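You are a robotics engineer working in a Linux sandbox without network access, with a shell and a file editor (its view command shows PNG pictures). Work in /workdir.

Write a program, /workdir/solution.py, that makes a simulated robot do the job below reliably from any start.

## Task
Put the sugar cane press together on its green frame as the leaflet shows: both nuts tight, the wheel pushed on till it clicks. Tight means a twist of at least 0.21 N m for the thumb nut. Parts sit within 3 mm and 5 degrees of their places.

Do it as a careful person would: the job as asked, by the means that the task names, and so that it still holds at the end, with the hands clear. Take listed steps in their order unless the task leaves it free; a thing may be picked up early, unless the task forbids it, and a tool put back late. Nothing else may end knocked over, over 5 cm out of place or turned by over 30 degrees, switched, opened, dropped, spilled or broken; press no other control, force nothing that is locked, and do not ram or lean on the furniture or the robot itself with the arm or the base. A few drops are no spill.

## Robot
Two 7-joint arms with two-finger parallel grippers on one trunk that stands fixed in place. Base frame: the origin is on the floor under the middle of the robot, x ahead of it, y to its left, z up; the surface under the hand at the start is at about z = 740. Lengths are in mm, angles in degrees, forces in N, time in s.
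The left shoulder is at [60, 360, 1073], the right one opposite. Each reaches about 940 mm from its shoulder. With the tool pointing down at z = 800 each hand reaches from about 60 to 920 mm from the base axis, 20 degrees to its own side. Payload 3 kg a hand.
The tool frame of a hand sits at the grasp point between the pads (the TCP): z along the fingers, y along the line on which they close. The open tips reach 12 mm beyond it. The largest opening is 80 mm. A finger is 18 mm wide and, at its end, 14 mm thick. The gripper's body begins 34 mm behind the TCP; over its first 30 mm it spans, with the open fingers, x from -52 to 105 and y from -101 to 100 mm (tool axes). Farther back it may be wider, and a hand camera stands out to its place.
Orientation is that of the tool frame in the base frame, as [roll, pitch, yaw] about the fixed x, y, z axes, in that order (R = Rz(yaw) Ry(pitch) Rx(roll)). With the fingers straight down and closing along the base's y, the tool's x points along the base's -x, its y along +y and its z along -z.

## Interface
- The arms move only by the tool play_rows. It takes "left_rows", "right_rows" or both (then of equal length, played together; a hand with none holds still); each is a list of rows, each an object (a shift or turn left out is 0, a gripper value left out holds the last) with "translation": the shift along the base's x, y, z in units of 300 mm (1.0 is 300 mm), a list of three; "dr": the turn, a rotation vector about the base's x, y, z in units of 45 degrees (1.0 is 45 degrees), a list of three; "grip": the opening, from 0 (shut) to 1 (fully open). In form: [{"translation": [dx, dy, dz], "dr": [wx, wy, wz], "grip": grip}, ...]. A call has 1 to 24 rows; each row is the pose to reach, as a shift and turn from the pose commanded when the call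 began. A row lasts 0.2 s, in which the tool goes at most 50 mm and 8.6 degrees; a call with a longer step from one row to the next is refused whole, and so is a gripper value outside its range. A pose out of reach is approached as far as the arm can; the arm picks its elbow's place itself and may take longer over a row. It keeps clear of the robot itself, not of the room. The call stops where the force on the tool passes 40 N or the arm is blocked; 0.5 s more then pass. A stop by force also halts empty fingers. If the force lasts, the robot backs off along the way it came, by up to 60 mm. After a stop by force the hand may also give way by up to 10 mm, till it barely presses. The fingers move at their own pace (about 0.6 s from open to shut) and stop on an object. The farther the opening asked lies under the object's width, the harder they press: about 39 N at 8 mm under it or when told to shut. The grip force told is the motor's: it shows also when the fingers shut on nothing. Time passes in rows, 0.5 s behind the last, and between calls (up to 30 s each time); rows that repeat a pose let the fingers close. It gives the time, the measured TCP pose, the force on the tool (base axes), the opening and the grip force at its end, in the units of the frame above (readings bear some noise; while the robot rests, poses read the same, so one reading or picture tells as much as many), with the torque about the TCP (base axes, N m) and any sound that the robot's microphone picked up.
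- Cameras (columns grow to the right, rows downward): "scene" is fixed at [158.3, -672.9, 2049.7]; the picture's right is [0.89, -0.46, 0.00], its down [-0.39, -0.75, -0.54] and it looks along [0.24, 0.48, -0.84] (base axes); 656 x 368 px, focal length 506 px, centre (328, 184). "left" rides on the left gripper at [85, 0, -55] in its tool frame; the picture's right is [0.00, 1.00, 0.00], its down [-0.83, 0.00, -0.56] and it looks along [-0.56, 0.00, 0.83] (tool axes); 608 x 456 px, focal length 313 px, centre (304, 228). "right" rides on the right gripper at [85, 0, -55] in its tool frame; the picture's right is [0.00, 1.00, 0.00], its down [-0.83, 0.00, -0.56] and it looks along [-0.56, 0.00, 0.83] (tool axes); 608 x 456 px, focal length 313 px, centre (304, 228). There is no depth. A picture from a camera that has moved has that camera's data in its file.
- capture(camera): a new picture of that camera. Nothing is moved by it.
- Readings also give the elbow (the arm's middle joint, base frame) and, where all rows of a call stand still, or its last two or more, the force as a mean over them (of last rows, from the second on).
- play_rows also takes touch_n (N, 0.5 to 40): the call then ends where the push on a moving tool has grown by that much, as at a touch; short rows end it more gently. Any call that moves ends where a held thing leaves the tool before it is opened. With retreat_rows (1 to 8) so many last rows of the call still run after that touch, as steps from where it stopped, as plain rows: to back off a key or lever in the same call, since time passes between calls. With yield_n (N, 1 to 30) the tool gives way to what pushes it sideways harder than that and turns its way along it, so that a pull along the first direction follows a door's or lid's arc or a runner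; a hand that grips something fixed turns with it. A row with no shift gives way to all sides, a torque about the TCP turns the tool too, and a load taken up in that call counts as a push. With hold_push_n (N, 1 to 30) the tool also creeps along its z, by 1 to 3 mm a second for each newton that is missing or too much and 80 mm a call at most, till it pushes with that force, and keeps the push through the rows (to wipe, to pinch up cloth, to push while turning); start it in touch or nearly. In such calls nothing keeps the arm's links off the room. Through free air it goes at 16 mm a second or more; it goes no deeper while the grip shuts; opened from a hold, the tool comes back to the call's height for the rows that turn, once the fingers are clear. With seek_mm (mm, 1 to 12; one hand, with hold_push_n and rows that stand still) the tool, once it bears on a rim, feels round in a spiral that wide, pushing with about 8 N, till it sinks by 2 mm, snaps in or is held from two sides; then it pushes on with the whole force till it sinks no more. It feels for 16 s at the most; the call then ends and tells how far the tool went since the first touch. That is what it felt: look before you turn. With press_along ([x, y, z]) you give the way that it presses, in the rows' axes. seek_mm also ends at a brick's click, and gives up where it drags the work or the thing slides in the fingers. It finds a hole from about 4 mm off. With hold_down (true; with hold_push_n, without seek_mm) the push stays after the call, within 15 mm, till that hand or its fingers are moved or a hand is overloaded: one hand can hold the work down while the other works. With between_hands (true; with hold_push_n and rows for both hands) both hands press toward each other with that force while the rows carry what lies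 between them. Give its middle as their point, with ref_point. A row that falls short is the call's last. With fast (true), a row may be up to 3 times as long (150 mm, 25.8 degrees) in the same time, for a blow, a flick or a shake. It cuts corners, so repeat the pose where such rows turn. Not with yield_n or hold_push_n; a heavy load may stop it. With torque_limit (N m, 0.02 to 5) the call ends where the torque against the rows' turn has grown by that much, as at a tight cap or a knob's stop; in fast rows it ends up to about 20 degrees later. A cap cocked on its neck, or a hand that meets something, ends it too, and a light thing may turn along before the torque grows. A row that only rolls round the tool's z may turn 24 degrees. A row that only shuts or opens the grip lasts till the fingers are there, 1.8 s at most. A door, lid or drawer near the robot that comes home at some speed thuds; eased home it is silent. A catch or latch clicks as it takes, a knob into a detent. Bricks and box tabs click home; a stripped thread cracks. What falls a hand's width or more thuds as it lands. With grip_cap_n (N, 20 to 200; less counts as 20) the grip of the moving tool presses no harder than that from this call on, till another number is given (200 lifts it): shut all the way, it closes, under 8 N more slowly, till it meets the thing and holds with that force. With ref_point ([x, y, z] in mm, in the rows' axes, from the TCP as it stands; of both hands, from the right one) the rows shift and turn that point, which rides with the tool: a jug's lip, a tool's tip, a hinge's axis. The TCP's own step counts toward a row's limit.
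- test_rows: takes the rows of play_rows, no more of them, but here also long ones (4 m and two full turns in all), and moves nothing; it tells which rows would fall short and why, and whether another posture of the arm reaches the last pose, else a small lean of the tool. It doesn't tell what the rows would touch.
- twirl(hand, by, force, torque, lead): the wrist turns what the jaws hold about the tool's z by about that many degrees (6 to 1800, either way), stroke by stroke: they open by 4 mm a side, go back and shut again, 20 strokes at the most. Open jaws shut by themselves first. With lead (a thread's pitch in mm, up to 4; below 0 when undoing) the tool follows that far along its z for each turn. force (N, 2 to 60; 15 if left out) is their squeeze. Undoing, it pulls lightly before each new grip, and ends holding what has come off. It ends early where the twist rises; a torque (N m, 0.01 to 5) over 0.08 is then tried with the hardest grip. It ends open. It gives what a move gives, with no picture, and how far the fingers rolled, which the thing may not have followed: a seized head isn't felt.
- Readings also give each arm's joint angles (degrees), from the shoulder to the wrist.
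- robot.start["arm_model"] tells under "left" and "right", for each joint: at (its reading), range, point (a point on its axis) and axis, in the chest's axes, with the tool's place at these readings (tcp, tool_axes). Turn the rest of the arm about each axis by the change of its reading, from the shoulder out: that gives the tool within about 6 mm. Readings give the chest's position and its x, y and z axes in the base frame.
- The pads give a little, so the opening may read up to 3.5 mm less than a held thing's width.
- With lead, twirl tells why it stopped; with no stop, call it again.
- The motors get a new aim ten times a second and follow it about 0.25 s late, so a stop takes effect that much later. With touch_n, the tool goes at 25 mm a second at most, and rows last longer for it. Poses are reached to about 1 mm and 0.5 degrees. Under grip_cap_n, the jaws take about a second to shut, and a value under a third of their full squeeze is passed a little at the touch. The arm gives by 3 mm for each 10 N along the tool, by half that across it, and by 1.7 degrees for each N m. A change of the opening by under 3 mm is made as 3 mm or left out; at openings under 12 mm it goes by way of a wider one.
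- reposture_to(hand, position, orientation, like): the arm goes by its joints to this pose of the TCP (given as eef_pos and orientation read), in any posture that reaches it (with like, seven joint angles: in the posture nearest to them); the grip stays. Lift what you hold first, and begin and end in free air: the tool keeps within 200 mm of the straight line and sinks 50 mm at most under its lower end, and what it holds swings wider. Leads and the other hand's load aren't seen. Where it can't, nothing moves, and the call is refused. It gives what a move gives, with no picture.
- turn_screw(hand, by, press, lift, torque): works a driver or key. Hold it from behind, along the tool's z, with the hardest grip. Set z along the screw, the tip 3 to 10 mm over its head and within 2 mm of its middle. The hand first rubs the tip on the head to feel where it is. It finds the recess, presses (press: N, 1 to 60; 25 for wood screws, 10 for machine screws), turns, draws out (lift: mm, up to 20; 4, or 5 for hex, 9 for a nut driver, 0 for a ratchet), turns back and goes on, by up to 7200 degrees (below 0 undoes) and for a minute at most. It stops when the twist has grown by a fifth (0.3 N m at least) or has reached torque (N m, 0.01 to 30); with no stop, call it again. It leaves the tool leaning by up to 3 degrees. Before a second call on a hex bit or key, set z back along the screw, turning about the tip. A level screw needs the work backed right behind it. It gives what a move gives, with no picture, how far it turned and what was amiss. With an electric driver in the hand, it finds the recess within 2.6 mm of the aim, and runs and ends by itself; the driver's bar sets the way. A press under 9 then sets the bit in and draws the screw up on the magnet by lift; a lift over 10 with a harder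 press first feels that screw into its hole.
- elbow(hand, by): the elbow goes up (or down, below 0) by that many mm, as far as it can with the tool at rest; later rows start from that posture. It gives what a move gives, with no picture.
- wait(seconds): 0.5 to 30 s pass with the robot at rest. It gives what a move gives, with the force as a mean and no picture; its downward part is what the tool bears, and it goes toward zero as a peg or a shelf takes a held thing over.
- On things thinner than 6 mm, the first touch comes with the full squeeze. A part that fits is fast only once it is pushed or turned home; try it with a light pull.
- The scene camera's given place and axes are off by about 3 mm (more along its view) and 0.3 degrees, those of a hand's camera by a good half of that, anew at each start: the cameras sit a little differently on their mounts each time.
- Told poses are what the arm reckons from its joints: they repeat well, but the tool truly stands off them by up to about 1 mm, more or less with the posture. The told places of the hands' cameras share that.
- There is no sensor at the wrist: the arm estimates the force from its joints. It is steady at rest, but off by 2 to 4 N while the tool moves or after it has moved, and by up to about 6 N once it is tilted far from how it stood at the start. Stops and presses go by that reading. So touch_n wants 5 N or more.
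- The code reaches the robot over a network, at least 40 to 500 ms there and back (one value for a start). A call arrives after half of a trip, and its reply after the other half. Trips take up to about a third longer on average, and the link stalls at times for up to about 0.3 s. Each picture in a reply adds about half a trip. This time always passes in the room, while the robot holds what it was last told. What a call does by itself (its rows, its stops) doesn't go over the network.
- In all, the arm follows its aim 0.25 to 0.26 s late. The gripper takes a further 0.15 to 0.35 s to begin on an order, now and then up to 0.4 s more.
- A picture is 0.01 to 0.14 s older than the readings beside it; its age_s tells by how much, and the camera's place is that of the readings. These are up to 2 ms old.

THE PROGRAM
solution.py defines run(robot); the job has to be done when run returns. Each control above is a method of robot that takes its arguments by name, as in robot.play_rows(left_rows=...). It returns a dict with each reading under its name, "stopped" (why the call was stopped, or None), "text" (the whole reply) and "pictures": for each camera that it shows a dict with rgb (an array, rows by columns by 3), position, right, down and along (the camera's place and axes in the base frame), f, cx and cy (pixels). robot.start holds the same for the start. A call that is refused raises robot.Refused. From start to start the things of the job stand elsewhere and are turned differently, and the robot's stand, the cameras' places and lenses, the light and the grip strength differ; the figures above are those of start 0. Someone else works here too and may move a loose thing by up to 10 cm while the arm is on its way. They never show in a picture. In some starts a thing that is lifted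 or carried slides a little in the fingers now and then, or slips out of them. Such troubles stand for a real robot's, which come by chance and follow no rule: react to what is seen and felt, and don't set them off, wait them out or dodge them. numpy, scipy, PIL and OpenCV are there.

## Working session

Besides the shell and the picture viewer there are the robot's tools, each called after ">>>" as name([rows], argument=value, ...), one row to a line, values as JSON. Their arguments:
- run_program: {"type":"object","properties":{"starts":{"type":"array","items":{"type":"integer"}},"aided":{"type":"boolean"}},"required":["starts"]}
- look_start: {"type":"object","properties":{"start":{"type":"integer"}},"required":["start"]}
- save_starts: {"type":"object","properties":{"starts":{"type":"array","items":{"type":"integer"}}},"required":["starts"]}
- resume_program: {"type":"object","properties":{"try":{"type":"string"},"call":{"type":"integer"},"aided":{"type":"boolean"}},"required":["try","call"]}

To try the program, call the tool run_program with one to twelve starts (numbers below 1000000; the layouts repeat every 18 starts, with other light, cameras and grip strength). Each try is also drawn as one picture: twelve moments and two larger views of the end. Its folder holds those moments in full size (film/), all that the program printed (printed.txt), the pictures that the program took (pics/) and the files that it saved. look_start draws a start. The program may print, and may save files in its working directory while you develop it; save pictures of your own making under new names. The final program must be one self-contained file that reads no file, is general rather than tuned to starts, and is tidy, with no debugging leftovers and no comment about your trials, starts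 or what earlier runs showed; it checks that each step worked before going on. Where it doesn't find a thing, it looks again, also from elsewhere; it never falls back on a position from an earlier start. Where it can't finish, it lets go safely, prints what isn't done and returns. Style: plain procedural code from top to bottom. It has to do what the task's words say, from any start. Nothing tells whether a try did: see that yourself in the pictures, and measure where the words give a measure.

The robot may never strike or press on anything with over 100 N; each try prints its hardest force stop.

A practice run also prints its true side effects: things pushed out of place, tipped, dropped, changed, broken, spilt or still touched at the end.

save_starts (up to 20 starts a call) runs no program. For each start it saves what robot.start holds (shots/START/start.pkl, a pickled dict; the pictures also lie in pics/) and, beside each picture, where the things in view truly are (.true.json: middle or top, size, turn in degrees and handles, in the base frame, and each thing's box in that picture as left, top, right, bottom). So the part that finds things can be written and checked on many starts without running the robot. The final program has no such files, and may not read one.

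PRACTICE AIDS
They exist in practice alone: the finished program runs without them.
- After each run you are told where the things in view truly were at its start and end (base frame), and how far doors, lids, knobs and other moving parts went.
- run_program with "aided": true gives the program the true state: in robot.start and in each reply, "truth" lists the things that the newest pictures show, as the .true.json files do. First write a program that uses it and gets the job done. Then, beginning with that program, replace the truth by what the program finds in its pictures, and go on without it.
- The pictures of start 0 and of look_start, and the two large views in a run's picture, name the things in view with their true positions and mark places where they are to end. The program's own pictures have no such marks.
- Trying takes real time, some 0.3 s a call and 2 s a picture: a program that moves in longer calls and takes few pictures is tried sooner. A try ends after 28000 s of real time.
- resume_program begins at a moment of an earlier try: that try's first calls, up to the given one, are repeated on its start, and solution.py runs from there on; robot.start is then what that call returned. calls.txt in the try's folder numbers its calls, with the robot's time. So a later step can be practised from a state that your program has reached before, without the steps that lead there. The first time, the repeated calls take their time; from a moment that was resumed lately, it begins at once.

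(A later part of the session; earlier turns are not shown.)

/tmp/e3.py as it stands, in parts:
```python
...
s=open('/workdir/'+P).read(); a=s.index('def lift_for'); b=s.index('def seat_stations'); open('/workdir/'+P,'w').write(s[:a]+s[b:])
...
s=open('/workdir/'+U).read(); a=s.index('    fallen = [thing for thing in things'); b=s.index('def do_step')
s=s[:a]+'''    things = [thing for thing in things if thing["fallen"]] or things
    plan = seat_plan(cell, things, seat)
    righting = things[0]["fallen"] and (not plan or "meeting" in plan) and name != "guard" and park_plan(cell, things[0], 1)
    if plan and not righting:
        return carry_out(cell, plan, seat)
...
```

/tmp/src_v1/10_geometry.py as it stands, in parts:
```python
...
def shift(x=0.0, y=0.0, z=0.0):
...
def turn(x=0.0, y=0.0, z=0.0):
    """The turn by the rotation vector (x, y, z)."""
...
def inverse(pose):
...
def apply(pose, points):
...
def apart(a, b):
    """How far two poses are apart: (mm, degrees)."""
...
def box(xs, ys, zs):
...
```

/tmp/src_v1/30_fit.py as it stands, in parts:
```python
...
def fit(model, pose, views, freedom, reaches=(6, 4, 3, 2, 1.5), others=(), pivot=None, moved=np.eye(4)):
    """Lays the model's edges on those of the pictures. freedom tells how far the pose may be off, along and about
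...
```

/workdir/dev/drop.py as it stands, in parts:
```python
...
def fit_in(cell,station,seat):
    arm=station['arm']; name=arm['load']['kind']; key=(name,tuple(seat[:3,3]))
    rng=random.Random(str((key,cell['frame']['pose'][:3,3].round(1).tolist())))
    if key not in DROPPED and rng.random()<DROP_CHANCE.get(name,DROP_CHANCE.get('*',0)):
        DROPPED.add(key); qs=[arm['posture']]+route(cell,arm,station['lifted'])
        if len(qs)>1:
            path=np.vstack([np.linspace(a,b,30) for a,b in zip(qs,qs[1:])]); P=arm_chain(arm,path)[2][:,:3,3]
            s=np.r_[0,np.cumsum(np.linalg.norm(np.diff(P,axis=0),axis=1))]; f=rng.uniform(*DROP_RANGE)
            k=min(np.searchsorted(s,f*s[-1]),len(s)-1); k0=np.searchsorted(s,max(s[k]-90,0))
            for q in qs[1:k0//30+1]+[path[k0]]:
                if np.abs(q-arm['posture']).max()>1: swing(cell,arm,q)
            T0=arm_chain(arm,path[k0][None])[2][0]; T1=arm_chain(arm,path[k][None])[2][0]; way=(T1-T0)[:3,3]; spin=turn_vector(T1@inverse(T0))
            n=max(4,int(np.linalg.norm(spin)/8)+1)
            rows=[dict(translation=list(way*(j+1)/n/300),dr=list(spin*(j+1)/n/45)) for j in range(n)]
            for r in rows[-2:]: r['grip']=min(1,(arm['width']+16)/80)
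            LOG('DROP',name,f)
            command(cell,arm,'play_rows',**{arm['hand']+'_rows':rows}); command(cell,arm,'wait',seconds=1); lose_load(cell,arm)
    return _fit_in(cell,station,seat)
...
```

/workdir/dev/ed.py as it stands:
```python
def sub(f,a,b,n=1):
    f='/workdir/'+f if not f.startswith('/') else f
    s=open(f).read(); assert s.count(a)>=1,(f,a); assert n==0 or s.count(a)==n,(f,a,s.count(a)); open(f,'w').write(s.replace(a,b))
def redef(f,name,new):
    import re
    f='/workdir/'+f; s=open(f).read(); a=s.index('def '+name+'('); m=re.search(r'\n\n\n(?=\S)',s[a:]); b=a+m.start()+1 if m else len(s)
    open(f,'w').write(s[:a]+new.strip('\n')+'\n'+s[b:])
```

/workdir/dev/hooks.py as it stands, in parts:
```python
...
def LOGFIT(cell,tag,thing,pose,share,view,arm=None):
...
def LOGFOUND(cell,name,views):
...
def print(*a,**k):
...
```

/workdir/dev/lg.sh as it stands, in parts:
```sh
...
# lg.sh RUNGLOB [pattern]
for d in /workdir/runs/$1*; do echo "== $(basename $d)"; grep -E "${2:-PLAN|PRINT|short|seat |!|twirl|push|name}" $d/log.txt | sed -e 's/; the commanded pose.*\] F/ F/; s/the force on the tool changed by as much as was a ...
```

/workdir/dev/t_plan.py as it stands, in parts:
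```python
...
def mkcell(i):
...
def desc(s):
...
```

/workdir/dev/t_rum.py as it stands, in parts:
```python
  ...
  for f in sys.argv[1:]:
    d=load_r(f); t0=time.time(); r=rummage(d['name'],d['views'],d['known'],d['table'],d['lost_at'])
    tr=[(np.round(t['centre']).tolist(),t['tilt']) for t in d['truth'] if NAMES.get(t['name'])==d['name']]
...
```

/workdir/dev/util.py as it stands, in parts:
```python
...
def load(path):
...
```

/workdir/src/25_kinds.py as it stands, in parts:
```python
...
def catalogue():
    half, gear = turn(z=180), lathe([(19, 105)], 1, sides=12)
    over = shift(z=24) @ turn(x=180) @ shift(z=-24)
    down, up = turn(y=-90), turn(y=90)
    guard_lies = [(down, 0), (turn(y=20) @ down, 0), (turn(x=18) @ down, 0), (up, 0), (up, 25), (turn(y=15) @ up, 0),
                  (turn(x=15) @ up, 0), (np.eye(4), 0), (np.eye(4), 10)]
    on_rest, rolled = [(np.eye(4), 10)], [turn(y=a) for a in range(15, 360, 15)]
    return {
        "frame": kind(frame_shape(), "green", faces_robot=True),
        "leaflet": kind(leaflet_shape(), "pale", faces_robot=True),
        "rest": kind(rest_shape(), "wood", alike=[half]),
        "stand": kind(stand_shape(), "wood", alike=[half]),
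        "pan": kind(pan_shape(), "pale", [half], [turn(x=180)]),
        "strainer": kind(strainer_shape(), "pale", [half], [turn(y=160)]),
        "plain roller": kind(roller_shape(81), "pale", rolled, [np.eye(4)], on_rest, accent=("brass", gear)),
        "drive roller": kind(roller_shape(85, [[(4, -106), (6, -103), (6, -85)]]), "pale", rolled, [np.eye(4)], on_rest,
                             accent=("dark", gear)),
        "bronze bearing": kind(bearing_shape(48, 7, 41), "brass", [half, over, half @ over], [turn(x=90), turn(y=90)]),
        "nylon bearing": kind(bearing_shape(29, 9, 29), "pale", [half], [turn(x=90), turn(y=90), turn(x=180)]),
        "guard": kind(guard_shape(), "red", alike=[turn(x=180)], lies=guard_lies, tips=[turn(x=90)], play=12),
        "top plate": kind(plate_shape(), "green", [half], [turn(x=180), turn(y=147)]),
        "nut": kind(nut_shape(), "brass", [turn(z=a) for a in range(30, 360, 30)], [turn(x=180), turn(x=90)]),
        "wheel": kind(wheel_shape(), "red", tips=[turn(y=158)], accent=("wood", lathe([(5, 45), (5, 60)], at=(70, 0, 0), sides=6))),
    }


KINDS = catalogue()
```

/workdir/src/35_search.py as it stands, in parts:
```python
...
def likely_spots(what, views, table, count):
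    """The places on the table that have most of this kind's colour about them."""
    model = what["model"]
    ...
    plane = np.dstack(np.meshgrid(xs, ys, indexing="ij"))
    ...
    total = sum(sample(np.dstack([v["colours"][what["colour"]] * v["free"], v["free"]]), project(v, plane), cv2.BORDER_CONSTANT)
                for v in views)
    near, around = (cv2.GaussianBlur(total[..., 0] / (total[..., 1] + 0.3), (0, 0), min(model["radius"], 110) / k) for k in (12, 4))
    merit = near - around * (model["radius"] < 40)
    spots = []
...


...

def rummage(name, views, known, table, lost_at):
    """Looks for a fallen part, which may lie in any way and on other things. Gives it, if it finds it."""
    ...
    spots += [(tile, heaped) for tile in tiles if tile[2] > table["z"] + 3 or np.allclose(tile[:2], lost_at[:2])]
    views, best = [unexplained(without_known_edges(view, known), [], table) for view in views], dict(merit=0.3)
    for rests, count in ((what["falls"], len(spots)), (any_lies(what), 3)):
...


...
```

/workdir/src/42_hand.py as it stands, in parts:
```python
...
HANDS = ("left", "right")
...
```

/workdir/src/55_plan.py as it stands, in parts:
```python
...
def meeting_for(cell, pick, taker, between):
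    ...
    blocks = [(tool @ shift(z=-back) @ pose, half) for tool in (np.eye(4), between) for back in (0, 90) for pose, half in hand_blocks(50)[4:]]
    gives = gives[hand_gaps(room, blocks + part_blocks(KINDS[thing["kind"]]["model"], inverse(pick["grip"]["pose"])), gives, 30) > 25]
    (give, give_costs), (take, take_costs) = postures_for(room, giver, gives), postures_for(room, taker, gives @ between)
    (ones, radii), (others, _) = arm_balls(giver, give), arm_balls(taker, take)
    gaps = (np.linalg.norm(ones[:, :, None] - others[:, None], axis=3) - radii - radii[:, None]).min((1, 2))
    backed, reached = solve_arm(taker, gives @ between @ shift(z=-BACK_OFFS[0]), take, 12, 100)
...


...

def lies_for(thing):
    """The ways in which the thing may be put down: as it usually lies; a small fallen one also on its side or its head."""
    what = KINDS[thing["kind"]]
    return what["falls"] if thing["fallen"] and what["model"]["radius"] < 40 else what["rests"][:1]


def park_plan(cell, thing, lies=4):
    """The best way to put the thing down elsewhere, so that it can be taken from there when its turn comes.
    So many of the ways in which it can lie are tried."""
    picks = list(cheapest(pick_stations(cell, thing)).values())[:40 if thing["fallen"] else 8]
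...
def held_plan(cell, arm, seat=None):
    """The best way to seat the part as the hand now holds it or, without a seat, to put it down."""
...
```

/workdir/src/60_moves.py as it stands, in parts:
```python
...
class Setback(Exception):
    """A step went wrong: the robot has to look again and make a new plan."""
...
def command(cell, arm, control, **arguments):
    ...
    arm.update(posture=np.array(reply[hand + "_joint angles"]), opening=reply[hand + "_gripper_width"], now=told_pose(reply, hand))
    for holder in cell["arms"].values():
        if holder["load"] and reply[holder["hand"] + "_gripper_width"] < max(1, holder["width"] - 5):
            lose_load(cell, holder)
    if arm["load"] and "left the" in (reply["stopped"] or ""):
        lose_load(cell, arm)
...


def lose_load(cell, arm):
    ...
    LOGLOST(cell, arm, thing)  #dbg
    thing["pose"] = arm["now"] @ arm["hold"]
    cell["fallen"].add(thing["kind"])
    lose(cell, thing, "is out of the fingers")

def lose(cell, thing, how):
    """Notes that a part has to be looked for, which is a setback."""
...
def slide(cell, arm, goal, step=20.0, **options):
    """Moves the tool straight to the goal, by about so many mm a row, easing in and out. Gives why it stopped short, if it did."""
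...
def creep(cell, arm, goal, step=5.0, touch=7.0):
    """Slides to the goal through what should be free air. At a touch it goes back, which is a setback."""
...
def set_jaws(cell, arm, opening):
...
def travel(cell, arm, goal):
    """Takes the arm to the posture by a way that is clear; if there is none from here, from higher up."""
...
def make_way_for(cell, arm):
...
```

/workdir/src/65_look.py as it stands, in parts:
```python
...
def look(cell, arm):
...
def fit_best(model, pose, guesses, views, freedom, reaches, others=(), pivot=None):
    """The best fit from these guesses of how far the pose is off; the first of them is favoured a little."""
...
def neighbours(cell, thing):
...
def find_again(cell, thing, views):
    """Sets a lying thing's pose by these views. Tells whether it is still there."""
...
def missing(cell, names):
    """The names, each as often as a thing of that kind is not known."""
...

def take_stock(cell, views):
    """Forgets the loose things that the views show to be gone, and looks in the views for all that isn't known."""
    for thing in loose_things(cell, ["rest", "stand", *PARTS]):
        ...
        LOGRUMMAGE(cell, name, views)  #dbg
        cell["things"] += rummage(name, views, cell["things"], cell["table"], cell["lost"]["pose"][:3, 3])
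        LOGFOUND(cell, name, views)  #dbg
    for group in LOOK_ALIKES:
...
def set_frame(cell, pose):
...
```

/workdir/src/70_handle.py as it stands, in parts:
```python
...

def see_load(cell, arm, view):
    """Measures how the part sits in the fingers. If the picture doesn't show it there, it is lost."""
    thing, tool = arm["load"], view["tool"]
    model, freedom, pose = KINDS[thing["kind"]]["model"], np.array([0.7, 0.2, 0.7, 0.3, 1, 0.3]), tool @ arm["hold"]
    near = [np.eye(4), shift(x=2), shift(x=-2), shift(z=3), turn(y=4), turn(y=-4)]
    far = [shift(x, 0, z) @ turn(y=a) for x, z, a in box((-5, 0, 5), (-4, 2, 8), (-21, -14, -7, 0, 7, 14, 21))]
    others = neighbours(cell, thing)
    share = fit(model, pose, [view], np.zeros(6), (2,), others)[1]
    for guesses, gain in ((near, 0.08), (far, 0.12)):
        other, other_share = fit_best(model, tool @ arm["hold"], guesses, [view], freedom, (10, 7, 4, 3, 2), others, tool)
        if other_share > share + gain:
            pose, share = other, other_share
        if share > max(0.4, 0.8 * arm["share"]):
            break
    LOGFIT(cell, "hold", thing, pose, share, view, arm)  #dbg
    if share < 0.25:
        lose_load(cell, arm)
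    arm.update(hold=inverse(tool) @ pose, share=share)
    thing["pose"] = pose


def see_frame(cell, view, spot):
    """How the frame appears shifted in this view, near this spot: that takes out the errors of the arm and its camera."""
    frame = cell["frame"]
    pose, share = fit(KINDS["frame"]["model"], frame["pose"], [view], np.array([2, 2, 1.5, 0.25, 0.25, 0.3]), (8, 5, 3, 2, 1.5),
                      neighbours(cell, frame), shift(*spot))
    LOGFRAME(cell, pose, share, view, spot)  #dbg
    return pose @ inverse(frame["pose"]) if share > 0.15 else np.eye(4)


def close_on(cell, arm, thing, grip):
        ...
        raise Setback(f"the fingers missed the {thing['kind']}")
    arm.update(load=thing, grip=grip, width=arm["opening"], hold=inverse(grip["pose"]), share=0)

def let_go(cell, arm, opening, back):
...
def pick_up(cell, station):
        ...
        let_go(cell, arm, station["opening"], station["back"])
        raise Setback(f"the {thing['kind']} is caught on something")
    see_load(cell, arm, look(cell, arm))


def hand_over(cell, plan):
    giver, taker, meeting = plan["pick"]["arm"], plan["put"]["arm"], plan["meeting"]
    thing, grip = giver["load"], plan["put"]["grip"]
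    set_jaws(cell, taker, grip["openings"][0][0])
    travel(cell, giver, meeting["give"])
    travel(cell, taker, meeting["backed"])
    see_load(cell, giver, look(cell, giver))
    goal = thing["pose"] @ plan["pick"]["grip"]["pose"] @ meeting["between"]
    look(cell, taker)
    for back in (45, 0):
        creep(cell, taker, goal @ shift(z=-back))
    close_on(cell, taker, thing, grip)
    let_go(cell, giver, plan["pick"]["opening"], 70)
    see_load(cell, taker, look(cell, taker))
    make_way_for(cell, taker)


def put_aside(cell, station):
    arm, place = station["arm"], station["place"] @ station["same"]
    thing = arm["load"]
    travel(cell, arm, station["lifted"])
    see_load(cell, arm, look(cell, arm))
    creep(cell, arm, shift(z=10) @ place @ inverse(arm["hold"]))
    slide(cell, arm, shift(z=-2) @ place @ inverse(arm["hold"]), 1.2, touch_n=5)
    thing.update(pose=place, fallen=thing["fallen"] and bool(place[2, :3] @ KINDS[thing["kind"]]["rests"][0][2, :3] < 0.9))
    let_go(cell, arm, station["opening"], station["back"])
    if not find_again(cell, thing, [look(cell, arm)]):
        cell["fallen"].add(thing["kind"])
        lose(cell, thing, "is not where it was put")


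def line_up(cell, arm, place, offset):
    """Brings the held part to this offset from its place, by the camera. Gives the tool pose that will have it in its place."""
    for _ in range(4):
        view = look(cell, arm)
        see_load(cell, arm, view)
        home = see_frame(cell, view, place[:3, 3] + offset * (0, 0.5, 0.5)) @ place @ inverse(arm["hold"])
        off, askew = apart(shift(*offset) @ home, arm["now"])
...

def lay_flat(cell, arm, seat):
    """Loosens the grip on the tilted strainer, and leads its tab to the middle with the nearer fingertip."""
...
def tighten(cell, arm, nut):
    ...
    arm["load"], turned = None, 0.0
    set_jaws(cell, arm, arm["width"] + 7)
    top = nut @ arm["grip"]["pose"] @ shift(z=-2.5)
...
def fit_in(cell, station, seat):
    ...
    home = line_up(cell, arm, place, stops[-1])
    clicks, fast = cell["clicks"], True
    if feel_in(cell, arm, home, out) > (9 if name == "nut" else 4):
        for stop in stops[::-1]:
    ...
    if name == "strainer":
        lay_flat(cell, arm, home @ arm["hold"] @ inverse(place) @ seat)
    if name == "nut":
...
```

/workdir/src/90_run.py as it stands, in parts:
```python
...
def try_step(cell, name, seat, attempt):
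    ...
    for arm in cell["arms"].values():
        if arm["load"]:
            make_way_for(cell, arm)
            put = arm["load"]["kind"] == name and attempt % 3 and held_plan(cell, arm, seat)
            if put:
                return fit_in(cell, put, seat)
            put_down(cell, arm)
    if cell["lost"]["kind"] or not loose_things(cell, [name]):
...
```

View /tmp/a.png

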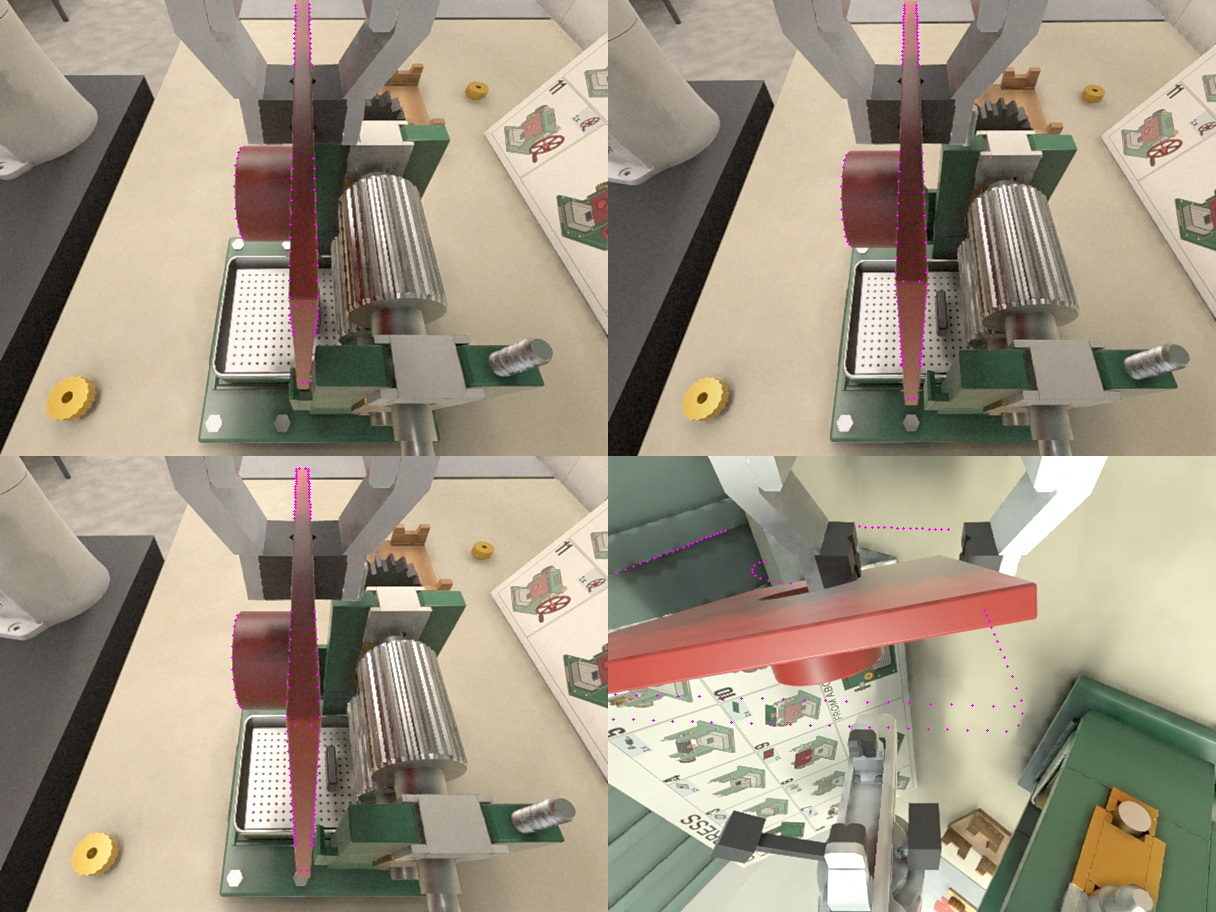

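```bash
cd /workdir && python - <<'EOF'
exec(open('dev/ed.py').read())
f='src/70_handle.py'
redef(f,'see_load','''
def see_load(cell, arm, view):
    """Measures how the part sits in the fingers: nearly as it did, slid or turned between the pads, or all askew.
    Tells whether the picture shows it there."""
    thing, tool = arm["load"], view["tool"]
    model, held, others = KINDS[thing["kind"]]["model"], tool @ arm["hold"], neighbours(cell, thing)
    near = [np.eye(4), shift(x=2), shift(x=-2), shift(z=3), turn(y=4), turn(y=-4)]
    slid = [shift(x, 0, z) @ turn(y=a) for x, z, a in box((-5, 0, 5), (-4, 2, 8), range(-28, 29, 7))] + [turn(z=a) for a in range(-18, 19, 6)]
    askew = [shift(z=z) @ turn(*angles) for z in (0, 6) for angles in box((-12, 0, 12), range(-48, 49, 8), (-12, 0, 12))]
    pose, share = held, fit(model, held, [view], np.zeros(6), (2,), others)[1]
    for guesses, freedom, gain, least in ((near, (0.7, 0.2, 0.7, 0.3, 1, 0.3), 0.08, 0), (slid, (2, 0.3, 2, 1, 6, 3), 0.12, 2.5),
                                          (askew, (5, 3, 5, 10, 15, 10), 0.2, 2.5)):
        if guesses is not askew or share < 0.35:
            other, other_share = fit_best(model, held, guesses, [view], np.array(freedom), (10, 7, 4, 3, 2), others, tool)
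            if other_share > share + gain and max(apart(other, pose)) > least:
                pose, share = other, other_share
    LOGFIT(cell, "hold", thing, pose, share, view, arm)  #dbg
    arm["in_sight"] = share > 0.27
    if arm["in_sight"]:
        arm["hold"], thing["pose"] = inverse(tool) @ pose, pose
    return arm["in_sight"]


def check_load(cell, arm):
    """Looks at the part in the fingers, and gives the view. If it can't be made out there, that is a setback."""
    view = look(cell, arm)
    if not see_load(cell, arm, view):
        raise Setback(f"the {arm['load']['kind']} does not sit in the fingers as it should")
    return view
''')
sub(f,'arm.update(load=thing, grip=grip, width=arm["opening"], hold=inverse(grip["pose"]), share=0)','arm.update(load=thing, grip=grip, hold=inverse(grip["pose"]), in_sight=True)')
sub(f,'''        raise Setback(f"the {thing['kind']} is caught on something")
    see_load(cell, arm, look(cell, arm))''','''        raise Setback(f"the {thing['kind']} is caught on something")
    check_load(cell, arm)''')
redef(f,'hand_over','''
def hand_over(cell, plan):
    giver, taker, meeting = plan["pick"]["arm"], plan["put"]["arm"], plan["meeting"]
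    thing, grip = giver["load"], plan["put"]["grip"]
    set_jaws(cell, taker, grip["openings"][0][0])
    travel(cell, giver, meeting["give"])
    check_load(cell, giver)
    travel(cell, taker, meeting["backed"])
    check_load(cell, giver)
    goal = thing["pose"] @ plan["pick"]["grip"]["pose"] @ meeting["between"]
    look(cell, taker)
    for back in (45, 0):
        creep(cell, taker, goal @ shift(z=-back))
    close_on(cell, taker, thing, grip)
    let_go(cell, giver, plan["pick"]["opening"], 70)
    check_load(cell, taker)
    make_way_for(cell, taker)
''')
redef(f,'put_aside','''
def put_aside(cell, station):
    """Sets the held part down. If it isn't known how it sits in the fingers, the hand feels its way all the way down."""
    arm, place = station["arm"], station["place"] @ station["same"]
    thing = arm["load"]
    travel(cell, arm, station["lifted"])
    if see_load(cell, arm, look(cell, arm)):
        creep(cell, arm, shift(z=10) @ place @ inverse(arm["hold"]))
    slide(cell, arm, shift(z=-2) @ place @ inverse(arm["hold"]), 1.2 if arm["in_sight"] else 3, touch_n=5)
    let_go(cell, arm, station["opening"], station["back"])
    thing.update(pose=place, fallen=thing["fallen"] and bool(place[2, :3] @ KINDS[thing["kind"]]["rests"][0][2, :3] < 0.9))
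    if not find_again(cell, thing, [look(cell, arm)]):
        cell["fallen"].add(thing["kind"])
        lose(cell, thing, "is not where it was put")
''')
sub(f,'''        view = look(cell, arm)
        see_load(cell, arm, view)
        home = see_frame(cell, view, place''','''        home = see_frame(cell, check_load(cell, arm), place''')
sub(f,'''def lay_flat(cell, arm, seat):''','''def tilt_in(cell, arm, seat, same):
    """Starts the guard into its channel by one lower corner: tilted, over against that side's stop, and upright again."""
    for y, z, tilt in ((5, 64, 6), (5, 53.3, 6), (-4, 53.3, 6), (-3, 42, 0)):
        pose = seat @ shift(-1, y, z - 50) @ turn(x=tilt) @ shift(z=50) @ same
        slide(cell, arm, pose @ inverse(arm["hold"]), 3, touch_n=10)


def lay_flat(cell, arm, seat):''')
sub(f,'set_jaws(cell, arm, arm["width"] + 7)','set_jaws(cell, arm, arm["opening"] + 7)')
sub(f,'''    clicks, fast = cell["clicks"], True
''','''    seen_seat, clicks, fast = home @ arm["hold"] @ inverse(place) @ seat, cell["clicks"], True
    if name == "guard":
        tilt_in(cell, arm, seen_seat, station["same"])
''')
sub(f,'lay_flat(cell, arm, home @ arm["hold"] @ inverse(place) @ seat)','lay_flat(cell, arm, seen_seat)')
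f='src/60_moves.py'
sub(f,'''    for holder in cell["arms"].values():
        if holder["load"] and reply[holder["hand"] + "_gripper_width"] < max(1, holder["width"] - 5):
            lose_load(cell, holder)
''','''    if arm["load"]:
        arm["load"]["pose"] = arm["now"] @ arm["hold"]
    for holder in cell["arms"].values():
        if holder["load"] and reply[holder["hand"] + "_gripper_width"] < 1:
            lose_load(cell, holder)
''')
sub(f,'''    thing["pose"] = arm["now"] @ arm["hold"]
    cell["fallen"].add''','''    cell["fallen"].add''')
sub('src/90_run.py','put = arm["load"]["kind"] == name and attempt % 3 and held_plan(cell, arm, seat)','put = arm["load"]["kind"] == name and arm["in_sight"] and attempt % 3 and held_plan(cell, arm, seat)')
sub('dev/drop.py',"(arm['width']+16)","(arm['opening']+16)")
EOF
grep -n '"width"\]\|"share"' src/*.py | cut -c1-170; grep -h "w [0-9]" runs/021_*/log.txt | grep -c . ; grep -h "hold " runs/021_*/log.txt runs/019_*/log.txt | awk '{k=$4; for(i=5;i<=NF;i++) if($i ~ /\]$/){print k,$(i+1); break}}' | sort -k1,1 -k2,2n | awk '{a[$1]=a[$1]" "$2} END{for(k in a){n=split(a[k],v," "); print k,n,v[1],v[2],v[3],v[int(n/2)],v[n]}}'
```

```text
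src/45_grips.py:26:                for opening in np.unique(np.minimum(way["width"] + np.array(slacks), 80))[::-1]]
src/55_plan.py:20:        shut, opened = hand_blocks(grip["width"]), [hand_blocks(opening) for opening, _ in grip["openings"]]
src/55_plan.py:95:        giver = np.vstack([hand_skin(opening) for opening in (pick["grip"]["width"], pick["opening"])])
src/70_handle.py:50:    if not max(1, grip["width"] - 4.5) < arm["opening"] < grip["width"] + 4:
32
pan 28 0.59 0.61 0.62 0.73 0.86
guard 67 0.09 0.21 0.22 0.61 0.79
wheel 46 0.36 0.39 0.41 0.45 0.5
strainer 37 0.52 0.52 0.52 0.65 0.78
plain 29 0.51 0.52 0.54 0.59 0.74
nut 38 0.51 0.52 0.54 0.63 0.72
bronze 51 0.46 0.52 0.53 0.6 0.73
drive 28 0.39 0.47 0.5 0.56 0.63
nylon 46 0.44 0.46 0.46 0.65 0.81
top 15 0.57 0.62 0.64 0.66 0.71
```

```bash
cd /workdir && tail -8 runs/021_start51/log.txt | cut -c1-140; python - <<'EOF'
exec(open('dev/ed.py').read())
sub('src/25_kinds.py','''    guard_lies = [(down, 0), (turn(y=20) @ down, 0), (turn(x=18) @ down, 0), (up, 0), (up, 25), (turn(y=15) @ up, 0),
                  (turn(x=15) @ up, 0), (np.eye(4), 0), (np.eye(4), 10)]''','''    guard_lies = [(down, 0), (up, 0), (np.eye(4), 0), (turn(y=20) @ down, 0), (turn(x=18) @ down, 0), (up, 25),
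                  (turn(y=15) @ up, 0), (turn(x=15) @ up, 0), (np.eye(4), 10)]''')
redef('src/55_plan.py','lies_for','''
def lies_for(thing):
    """The ways in which the thing may be put down: as it usually lies; the guard on either face or its edge;
    a small fallen part also on its side or its head."""
    what = KINDS[thing["kind"]]
    if thing["fallen"] and what["model"]["radius"] < 40:
        return what["falls"]
    return what["rests"][:3 if thing["kind"] == "guard" else 1]
''')
EOF
grep -n "Setback\|LOST\|PLAN" runs/021_start49/log.txt runs/021_start41/log.txt | cut -c17-130
```

```text
[502 1020s] short 41.42 [ 0.1 -0.4 41.4]
[503 1024s]  ! play_rows left {'touch_n': 14, 'yield_n': 4} stopped in row 13 (left hand): the force on the tool changed by as much as was a
[503 1024s] short 13.72 [ 1.3 -3.2 13.7]
[505 1027s] PRINT Setback: the guard did not go in.
[505 1027s] PRINT Setback: there is no place to put the guard down.
[505 1027s] PRINT Setback: there is no place to put the guard down.
[505 1027s] PRINT Not done: guard, top plate, nut, nut, wheel.
[505 1027s] END cpu 351.93
/log.txt:17:[12 16s] PLAN nut l#12 c3.6 o14 b110 t0 ASIDE l#12 c7.9 o14 b110 t0 cpu58
/log.txt:26:[34 81s] PLAN nut r#13 c4.0 o14 b110 t15 ASIDE r#13 c8.3 o14 b110 t15 cpu69
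/log.txt:35:[57 128s] PLAN nylon bearing l#6 c5.9 o14 b110 t45 ASIDE l#6 c8.4 o14 b110 t45 cpu95
/log.txt:45:[86 202s] PLAN pan r#7 c2.9 o14 b110 t0 > r#7 c2.5 o14 b110 t0 cpu104
/log.txt:60:[112 245s] PLAN strainer l#2 c2.2 o34 b110 t0 > l#2 c4.4 o34 b110 t18 cpu106
/log.txt:78:[146 298s] PLAN plain roller l#2 c2.2 o14 b110 t15 > l#2 c1.9 o14 b110 t45 cpu111
/log.txt:96:[179 351s] PLAN bronze bearing l#52 c2.1 o14 b110 t0 > l#52 c2.8 o14 b110 t0 cpu117
/log.txt:112:[208 397s] PLAN bronze bearing r#17 c2.3 o14 b110 t0 > r#17 c2.8 o14 b110 t0 cpu121
/log.txt:128:[234 438s] PLAN drive roller l#2 c1.7 o14 b110 t0 > l#2 c1.7 o14 b110 t30 cpu125
/log.txt:17:[12 20s] PLAN bronze bearing r#66 c2.3 o14 b110 t0 ASIDE r#66 c5.3 o14 b110 t0 cpu60
/log.txt:25:[31 80s] PLAN pan l#2 c2.3 o14 b110 t0 > l#2 c2.7 o14 b110 t0 cpu78
/log.txt:42:[58 140s] PLAN strainer l#2 c2.8 o34 b110 t0 > l#2 c4.8 o34 b110 t18 cpu81
/log.txt:60:[90 189s] PLAN plain roller l#2 c2.3 o9 b110 t15 > l#2 c2.7 o14 b110 t0 cpu85
```

```bash
cd /workdir && ls runs/021_start51/h*.pkl | tail -2; grep "PLAN" runs/021_start51/log.txt | tail -1; cat > /tmp/t.py <<'EOF'
exec(open('/workdir/dev/t_plan.py').read().split("if __name__")[0])
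f=sorted(glob.glob('/workdir/runs/021_start51/h*.pkl'))[-1]; d=pickle.load(open(f,'rb'))
cell=mkcell(15); cell['things']=d['things']; cell['frame']=d['things'][0]; set_frame(cell,cell['frame']['pose'])
g=[t for t in cell['things'] if t['kind']=='guard'][0]; print(apply(inverse(cell['frame']['pose']),g['came_from'][:3,3]),g['came_from'][:3,:3])
for h in HANDS:
    arm=cell['arms'][h]; hold=inverse(d['view']['tool'])@d['pose']
    grip=min(KINDS['guard']['grips'],key=lambda w:min(sum(apart(s@w['pose'],inverse(hold))) for s in KINDS['guard']['alike'])); print(grip['number'],apart(grip['pose'],inverse(hold)))
    arm.update(load=g,hold=hold,grip=grip); t0=time.time(); p=held_plan(cell,arm); print(h,p and desc(p),p and p['place'][:3,3],time.time()-t0); arm['load']=None
EOF
python /tmp/t.py
```

```text
runs/021_start51/h497.pkl
runs/021_start51/h500.pkl
[458 920s] PLAN guard r#81 c2.9 o14 b110 t7 HAND l#22 c4.2 o9 b110 t0 cpu349
[-174.5  -27.8   27. ] [[-0.3  0.8 -0.5]
 [-0.   0.5  0.9]
 [ 1.   0.2 -0.1]]
22 (np.float64(0.3519748708068681), np.float64(0.17248397038645477))
left l#22 c4.0 t0 [770.  425.5 788.9] 0.4649658203125
22 (np.float64(0.3519748708068681), np.float64(0.17248397038645477))
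right r#22 c3.8 t0 [ 752.6 -271.8  790.2] 0.540848970413208
```

```bash
cd /workdir && python - <<'EOF'
exec(open('dev/ed.py').read())
sub('src/55_plan.py','''gives, 30) > 25]
''','''gives, 30) > 25]
    if not len(gives):
        return None
''')
f='src/35_search.py'
sub(f,'def rummage(name, views, known, table, lost_at):','def rummage(name, views, known, table, lost_at, least_merit):')
sub(f,'for view in views], dict(merit=0.3)','for view in views], dict(merit=least_merit)')
sub(f,'''                for v in views)
    near, around''','''                for v in views) + np.zeros(plane[..., :2].shape, np.float32)
    near, around''')
f='src/65_look.py'
sub(f,'def take_stock(cell, views):','def take_stock(cell, views, least_merit=0.3):')
sub(f,'cell["lost"]["pose"][:3, 3])\n        LOGFOUND','cell["lost"]["pose"][:3, 3], least_merit)\n        LOGFOUND')
sub(f,'''    take_stock(cell, views)
    if missing(cell, [name]):''','''    take_stock(cell, views, 0.5)
    if missing(cell, [name]):''')
sub('dev/t_rum.py',"d['lost_at'])","d['lost_at'],.3)")
EOF
python dev/build.py
```

```text
1911 lines
```

>>> run_program(starts=[41,51,49,50], aided=true)

```text
start 41: the program ran to its end; ended at 1259 s after 481 calls; force stops 0; side effects: none; picture: runs/022_start41/film.png
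truly, at the start (base frame, mm): juice pan middle [420.0, 91.0, 755.0], turned 80.0 degrees; strainer middle [393.0, 272.0, 758.0], turned -120.0 degrees; plain roller middle [551.0, 170.0, 776.0], turned -85.0 degrees; drive roller middle [630.0, 164.0, 776.0], turned -85.0 degrees; bronze bearing middle [634.0, -302.0, 764.0], turned -149.0 degrees; nylon bearing middle [329.0, -67.0, 755.0], turned -133.0 degrees; bronze bearing middle [547.0, -282.0, 764.0], turned 90.0 degrees; nylon bearing middle [349.0, -174.0, 755.0], turned 92.0 degrees; finger guard middle [789.0, -504.0, 753.0], turned 73.0 degrees; top plate middle [315.0, -411.0, 754.0], turned -96.0 degrees; thumb nut middle [312.0, -9.0, 748.0], turned -50.0 degrees; thumb nut middle [319.0, -293.0, 748.0], turned 3.0 degrees; hand wheel middle [473.0, -451.0, 772.0], turned -48.0 degrees; leaflet middle [813.0, -44.0, 873.0], turned -96.0 degrees; roller rest middle [591.0, 158.0, 759.0], turned -85.0 degrees; guard stand middle [647.0, -453.0, 754.0], turned -79.0 degrees
truly, at the end (base frame, mm): juice pan middle [479.0, -110.0, 767.0], turned 90.0 degrees; strainer middle [479.0, -110.0, 774.0], turned -91.0 degrees; plain roller middle [515.0, -93.0, 825.0], turned -180.0 degrees; drive roller middle [515.0, -105.0, 877.0], turned 1.0 degrees; bronze bearing middle [515.0, -174.0, 851.0], turned -90.0 degrees; nylon bearing middle [515.0, -173.0, 890.0], turned 91.0 degrees; finger guard middle [461.0, -111.0, 852.0], turned -90.0 degrees; top plate middle [515.0, -110.0, 919.0], turned -90.0 degrees; thumb nut middle [489.0, -47.0, 921.0], turned -119.0 degrees; thumb nut middle [541.0, -173.0, 921.0], turned -14.0 degrees; hand wheel middle [516.0, -226.0, 874.0], turned 1.0 degrees
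Setback: the guard is not where it was.
Setback: the guard is out of the fingers.
All parts of the press are in their places.

start 51: the program ran to its end; ended at 137 s after 59 calls; force stops 0; side effects: none; picture: runs/022_start51/film.png
truly, at the start (base frame, mm): juice pan middle [372.0, 213.0, 755.0], turned -79.0 degrees; strainer middle [367.0, 472.0, 758.0], turned -80.0 degrees; plain roller middle [521.0, 329.0, 776.0], turned -105.0 degrees; drive roller middle [592.0, 295.0, 776.0], turned -105.0 degrees; bronze bearing middle [294.0, -83.0, 764.0], turned -91.0 degrees; nylon bearing middle [652.0, -170.0, 755.0], turned 170.0 degrees; bronze bearing middle [806.0, -297.0, 764.0], turned 107.0 degrees; nylon bearing middle [388.0, -150.0, 755.0], turned -135.0 degrees; finger guard middle [521.0, -155.0, 753.0], turned -95.0 degrees; top plate middle [311.0, -397.0, 754.0], turned -86.0 degrees; thumb nut middle [300.0, 28.0, 748.0], turned 118.0 degrees; thumb nut middle [406.0, 108.0, 748.0], turned -123.0 degrees; hand wheel middle [467.0, -345.0, 772.0], turned -97.0 degrees; guard stand middle [600.0, -340.0, 754.0], turned -90.0 degrees
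truly, at the end (base frame, mm): juice pan middle [479.0, -10.0, 767.0], turned -90.0 degrees; strainer middle [437.0, 498.0, 758.0], turned -80.0 degrees; plain roller middle [521.0, 329.0, 776.0], turned -105.0 degrees; drive roller middle [592.0, 295.0, 776.0], turned -105.0 degrees; bronze bearing middle [294.0, -83.0, 764.0], turned -91.0 degrees; nylon bearing middle [652.0, -170.0, 755.0], turned 170.0 degrees; bronze bearing middle [806.0, -297.0, 764.0], turned 107.0 degrees; nylon bearing middle [388.0, -150.0, 755.0], turned -135.0 degrees; finger guard middle [521.0, -155.0, 753.0], turned -95.0 degrees; top plate middle [311.0, -397.0, 754.0], turned -86.0 degrees; thumb nut middle [300.0, 28.0, 748.0], turned 118.0 degrees; thumb nut middle [406.0, 108.0, 748.0], turned -123.0 degrees; hand wheel middle [467.0, -345.0, 772.0], turned -97.0 degrees; roller rest middle [554.0, 303.0, 759.0], turned -105.0 degrees
Setback: the strainer is not where it was.
Setback: there is no clear way for the arm.
Setback: there is no clear way for the arm.
Setback: there is no clear way for the arm.
Setback: there is no clear way for the arm.
Setback: there is no clear way for the arm.
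Setback: there is no clear way for the arm.
Setback: there is no clear way for the arm.
Setback: there is no clear way for the arm.
Setback: there is no clear way for the arm.
Setback: there is no clear way for the arm.
Setback: there is no clear way for the arm.
Not done: strainer, plain roller, bronze bearing, bronze bearing, drive roller, nylon bearing, nylon bearing, guard, top plate, nut, nut, wheel.

start 49: the program ran to its end; ended at 1330 s after 511 calls; force stops 0; side effects: none; picture: runs/022_start49/film.png
truly, at the start (base frame, mm): juice pan middle [438.0, 248.0, 755.0], turned -92.0 degrees; strainer middle [435.0, 450.0, 758.0], turned -133.0 degrees; plain roller middle [565.0, 301.0, 776.0], turned -88.0 degrees; drive roller middle [643.0, 291.0, 776.0], turned -88.0 degrees; bronze bearing middle [340.0, 64.0, 764.0], turned -158.0 degrees; nylon bearing middle [427.0, 149.0, 755.0], turned 128.0 degrees; bronze bearing middle [595.0, -78.0, 764.0], turned 43.0 degrees; nylon bearing middle [506.0, -190.0, 755.0], turned -47.0 degrees; finger guard middle [759.0, -272.0, 755.0], turned -13.0 degrees; top plate middle [309.0, -328.0, 754.0], turned 90.0 degrees; thumb nut middle [552.0, 171.0, 748.0], turned 100.0 degrees; thumb nut middle [633.0, -17.0, 748.0], turned 10.0 degrees; hand wheel middle [501.0, -336.0, 772.0], turned -41.0 degrees; roller rest middle [604.0, 286.0, 759.0], turned -88.0 degrees; leaflet middle [810.0, 108.0, 873.0], turned -95.0 degrees
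truly, at the end (base frame, mm): juice pan middle [479.0, 40.0, 767.0], turned -90.0 degrees; strainer middle [480.0, 40.0, 774.0], turned 90.0 degrees; plain roller middle [515.0, 56.0, 825.0], turned -180.0 degrees; drive roller middle [516.0, 44.0, 877.0], turned -180.0 degrees; bronze bearing middle [515.0, 104.0, 851.0], turned -90.0 degrees; nylon bearing middle [515.0, 104.0, 890.0], turned -90.0 degrees; bronze bearing middle [515.0, -23.0, 851.0], turned 90.0 degrees; nylon bearing middle [515.0, -23.0, 890.0], turned -90.0 degrees; finger guard middle [461.0, 39.0, 852.0], turned 90.0 degrees; top plate middle [515.0, 41.0, 919.0], turned 90.0 degrees; thumb nut middle [489.0, 103.0, 921.0], turned 78.0 degrees; thumb nut middle [541.0, -23.0, 921.0], turned 2.0 degrees; hand wheel middle [516.0, -76.0, 874.0], turned 1.0 degrees
Setback: the hand touched something on its way.
Setback: the hand touched something on its way.
All parts of the press are in their places.

start 50: the program ran to its end; ended at 1166 s after 442 calls; force stops 0; side effects: none; picture: runs/022_start50/film.png
truly, at the start (base frame, mm): juice pan middle [332.0, 286.0, 755.0], turned 29.0 degrees; strainer middle [364.0, 468.0, 758.0], turned 3.0 degrees; plain roller middle [491.0, 409.0, 776.0], turned -90.0 degrees; drive roller middle [569.0, 396.0, 776.0], turned -90.0 degrees; bronze bearing middle [651.0, -220.0, 764.0], turned -99.0 degrees; nylon bearing middle [261.0, 118.0, 755.0], turned -100.0 degrees; bronze bearing middle [610.0, 90.0, 764.0], turned 69.0 degrees; nylon bearing middle [373.0, -55.0, 755.0], turned -95.0 degrees; finger guard middle [543.0, -231.0, 801.0], turned -86.0 degrees; top plate middle [255.0, -249.0, 754.0], turned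 -93.0 degrees; thumb nut middle [241.0, 31.0, 748.0], turned -66.0 degrees; thumb nut middle [601.0, 159.0, 748.0], turned -89.0 degrees; hand wheel middle [420.0, -209.0, 772.0], turned -66.0 degrees; roller rest middle [530.0, 393.0, 759.0], turned -90.0 degrees; guard stand middle [557.0, -231.0, 754.0], turned -86.0 degrees; leaflet middle [778.0, 146.0, 873.0], turned -85.0 degrees
truly, at the end (base frame, mm): juice pan middle [429.0, 91.0, 767.0], turned 90.0 degrees; strainer middle [429.0, 90.0, 774.0], turned -90.0 degrees; plain roller middle [465.0, 107.0, 825.0], turned -180.0 degrees; drive roller middle [466.0, 94.0, 877.0], turned -180.0 degrees; bronze bearing middle [465.0, 27.0, 851.0], turned -90.0 degrees; nylon bearing middle [466.0, 27.0, 890.0], turned -90.0 degrees; bronze bearing middle [465.0, 153.0, 851.0], turned -90.0 degrees; nylon bearing middle [466.0, 153.0, 890.0], turned 90.0 degrees; finger guard middle [411.0, 90.0, 852.0], turned -90.0 degrees; top plate middle [466.0, 91.0, 919.0], turned -90.0 degrees; thumb nut middle [491.0, 27.0, 921.0], turned -102.0 degrees; thumb nut middle [439.0, 153.0, 921.0], turned -112.0 degrees; hand wheel middle [468.0, -26.0, 875.0], turned 0.0 degrees
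All parts of the press are in their places.
```

```bash
cd /workdir; tail -22 runs/022_start51/log.txt | cut -c1-200 | head -12; for s in 41 49 50; do echo == $s; grep -E "PRINT|short|LOST|RUMM|!|fast F|PLAN (guard|wheel)" runs/022_start$s/log.txt | grep -v "short -0\.\|twirl.*None" | sed -e 's/; the commanded pose.*\] F/ F/; s/the force on the tool changed by as much as was asked/touch/; s/stopped in //; s/play_rows //' | cut -c1-125; done
```

```text
[59 136s] PLAN strainer l#2 c2.1 o34 b110 t0 > l#2 c4.4 o34 b110 t18 cpu101
[59 136s] PRINT Setback: there is no clear way for the arm.
[59 136s] PLAN strainer l#7 c2.1 o34 b110 t0 > l#7 c4.4 o34 b110 t18 cpu102
[59 136s] PRINT Setback: there is no clear way for the arm.
[59 136s] PLAN strainer l#2 c6.1 o34 b110 t0 > l#2 c8.4 o34 b110 t18 cpu103
[59 136s] PRINT Setback: there is no clear way for the arm.
[59 136s] PLAN strainer l#7 c6.1 o34 b110 t0 > l#7 c8.4 o34 b110 t18 cpu104
[59 136s] PRINT Setback: there is no clear way for the arm.
[59 136s] PLAN strainer l#7 c10.1 o34 b110 t0 > l#7 c12.4 o34 b110 t18 cpu105
[59 136s] PRINT Setback: there is no clear way for the arm.
[59 136s] PLAN strainer l#2 c10.1 o34 b110 t0 > l#2 c12.4 o34 b110 t18 cpu106
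[59 136s] PRINT Setback: there is no clear way for the arm.
== 41
[266 522s] PLAN guard r#94 c2.6 o14 b110 t1 HAND l#2 c4.0 o9 b110 t0 cpu205
[272 543s] PRINT Setback: the guard is not where it was.
[284 560s] PLAN guard r#87 c2.7 o14 b110 t0 HAND l#2 c4.0 o9 b110 t0 cpu234
[293 607s]  ! right {} row 5 (right hand): the held thing left the tool F [-1.0, -0.5, -1.0] w 41.0  
[293 607s] LOST guard from pick [-1.6 -0.6 33.8] in frame [ 275.9 -458.3   56.7]
[293 607s] PRINT Setback: the guard is out of the fingers.
[298 614s] RUMMAGE guard [ 276.7 -455.9   24.1] up [ 1.  0. -0.] 0.79 true[-1.1 -0.2 -0.8] tilt90 19s
[298 614s] PLAN guard r#87 c2.7 o14 b110 t1 HAND l#2 c4.0 o9 b110 t0 cpu264
[404 815s]  ! right {'touch_n': 7} row 5 (right hand): touch F [-1.5, 0.7, 0.3] w 29.2  
[404 815s] short 0.14 [-0.9 -0.4  0.1]
[411 984s]  ! twirl right {'by': 1800, 'force': 35, 'torque': 0.4, 'lead': 1.25} the twist at the wrist rose to the torque as
[447 1190s]  ! twirl left {'by': 1800, 'force': 35, 'torque': 0.4, 'lead': 1.25} the twist at the wrist rose to the torque as
[450 1192s] PLAN wheel r#4 c2.2 o14 b110 t0 > r#4 c2.2 o14 b110 t90 cpu305
[476 1248s]  ! right {'hold_push_n': 18, 'press_along': [np.float64(-0.002426805522128616), np.float64(0.9999958162913762), n
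[477 1252s]  ! right {'hold_push_n': 30, 'press_along': [np.float64(-0.002426805522128616), np.float64(0.9999958162913762), n
[481 1259s] PRINT All parts of the press are in their places.
== 49
[32 86s]  ! right {'touch_n': 5} row 11 (right hand): touch F [-0.7, -1.9, 0.3] w 29.0  
[65 181s]  ! left {'touch_n': 7.0} row 7 (left hand): touch F [1.4, 0.1, 0.0] w 35.0  
[66 182s] PRINT Setback: the hand touched something on its way.
[72 202s]  ! left {'touch_n': 7.0} row 7 (left hand): touch F [1.0, -0.9, 0.9] w 30.0  
[73 203s] PRINT Setback: the hand touched something on its way.
[96 261s]  ! left {'touch_n': 5} row 11 (left hand): touch F [0.2, -1.0, -0.9] w 21.0  
[124 309s]  ! right {'touch_n': 7} row 6 (right hand): touch F [-0.5, -2.0, -0.9] w 3.0  
[124 309s] short 1.61 [-0.6  1.   1.6]
[324 672s] PLAN guard r#94 c2.7 o9 b110 t5 HAND l#22 c4.1 o9 b110 t0 cpu240
[430 857s]  ! left {'touch_n': 7} row 4 (left hand): touch F [-1.3, 1.1, -1.3] w 28.0  
[430 857s] short 8.02 [-0.3 -0.   8. ]
[431 858s] short 0.83 [0.4 0.2 0.8]
[438 1040s]  ! twirl left {'by': 1800, 'force': 35, 'torque': 0.4, 'lead': 1.25} the twist at the wrist rose to the torque as
[472 1253s]  ! twirl right {'by': 1800, 'force': 35, 'torque': 0.4, 'lead': 1.25} the twist at the wrist rose to the torque a
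[475 1255s] PLAN wheel r#4 c2.1 o14 b110 t0 > r#4 c2.3 o14 b110 t90 cpu283
[505 1316s]  ! right {'touch_n': 7} row 10 (right hand): touch F [0.1, -3.2, -0.1] w 28.8  
[506 1319s]  ! right {'hold_push_n': 18, 'press_along': [np.float64(0.0005978538846146931), np.float64(0.9999998036767797), n
[507 1323s]  ! right {'hold_push_n': 30, 'press_along': [np.float64(0.0005978538846146931), np.float64(0.9999998036767797), n
[511 1330s] PRINT All parts of the press are in their places.
== 50
[32 79s]  ! left {'touch_n': 5} row 11 (left hand): touch F [0.8, -0.5, 1.5] w 28.9  
[99 231s]  ! left {'touch_n': 7} row 12 (left hand): touch F [-0.7, -1.6, 4.2] w 8.2  
[99 231s] short 0.27 [-0.1 -0.8  0.3]
[158 341s]  ! left {'touch_n': 7} row 20 (left hand): touch F [1.0, -3.0, -2.0] w 21.1  
[158 341s] short 10.31 [ 0.4 -0.6 10.3]
[281 565s] PLAN guard r#7 c1.7 o14 b110 t5 > r#7 c4.5 o5 b110 t0 cpu214
[368 706s]  ! left {'touch_n': 7} row 5 (left hand): touch F [-1.2, -1.2, 2.6] w 29.2  
[368 706s] short 0.31 [-0.1 -0.4  0.3]
[375 881s]  ! twirl left {'by': 1800, 'force': 35, 'torque': 0.4, 'lead': 1.25} the twist at the wrist rose to the torque ask
[403 927s]  ! right {'touch_n': 7} row 5 (right hand): touch F [-1.1, 0.6, 0.9] w 29.2  
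[403 927s] short 0.47 [-0.2 -0.4  0.5]
[410 1099s]  ! twirl right {'by': 1800, 'force': 35, 'torque': 0.4, 'lead': 1.25} the twist at the wrist rose to the torque a
[413 1101s] PLAN wheel r#5 c2.4 o14 b110 t15 > r#5 c2.8 o14 b110 t90 cpu258
[437 1155s]  ! right {'hold_push_n': 18, 'press_along': [np.float64(5.591996263228773e-05), np.float64(0.9999998186628324), n
[438 1158s]  ! right {'hold_push_n': 30, 'press_along': [np.float64(5.591996263228773e-05), np.float64(0.9999998186628324), n
[442 1166s] PRINT All parts of the press are in their places.
```

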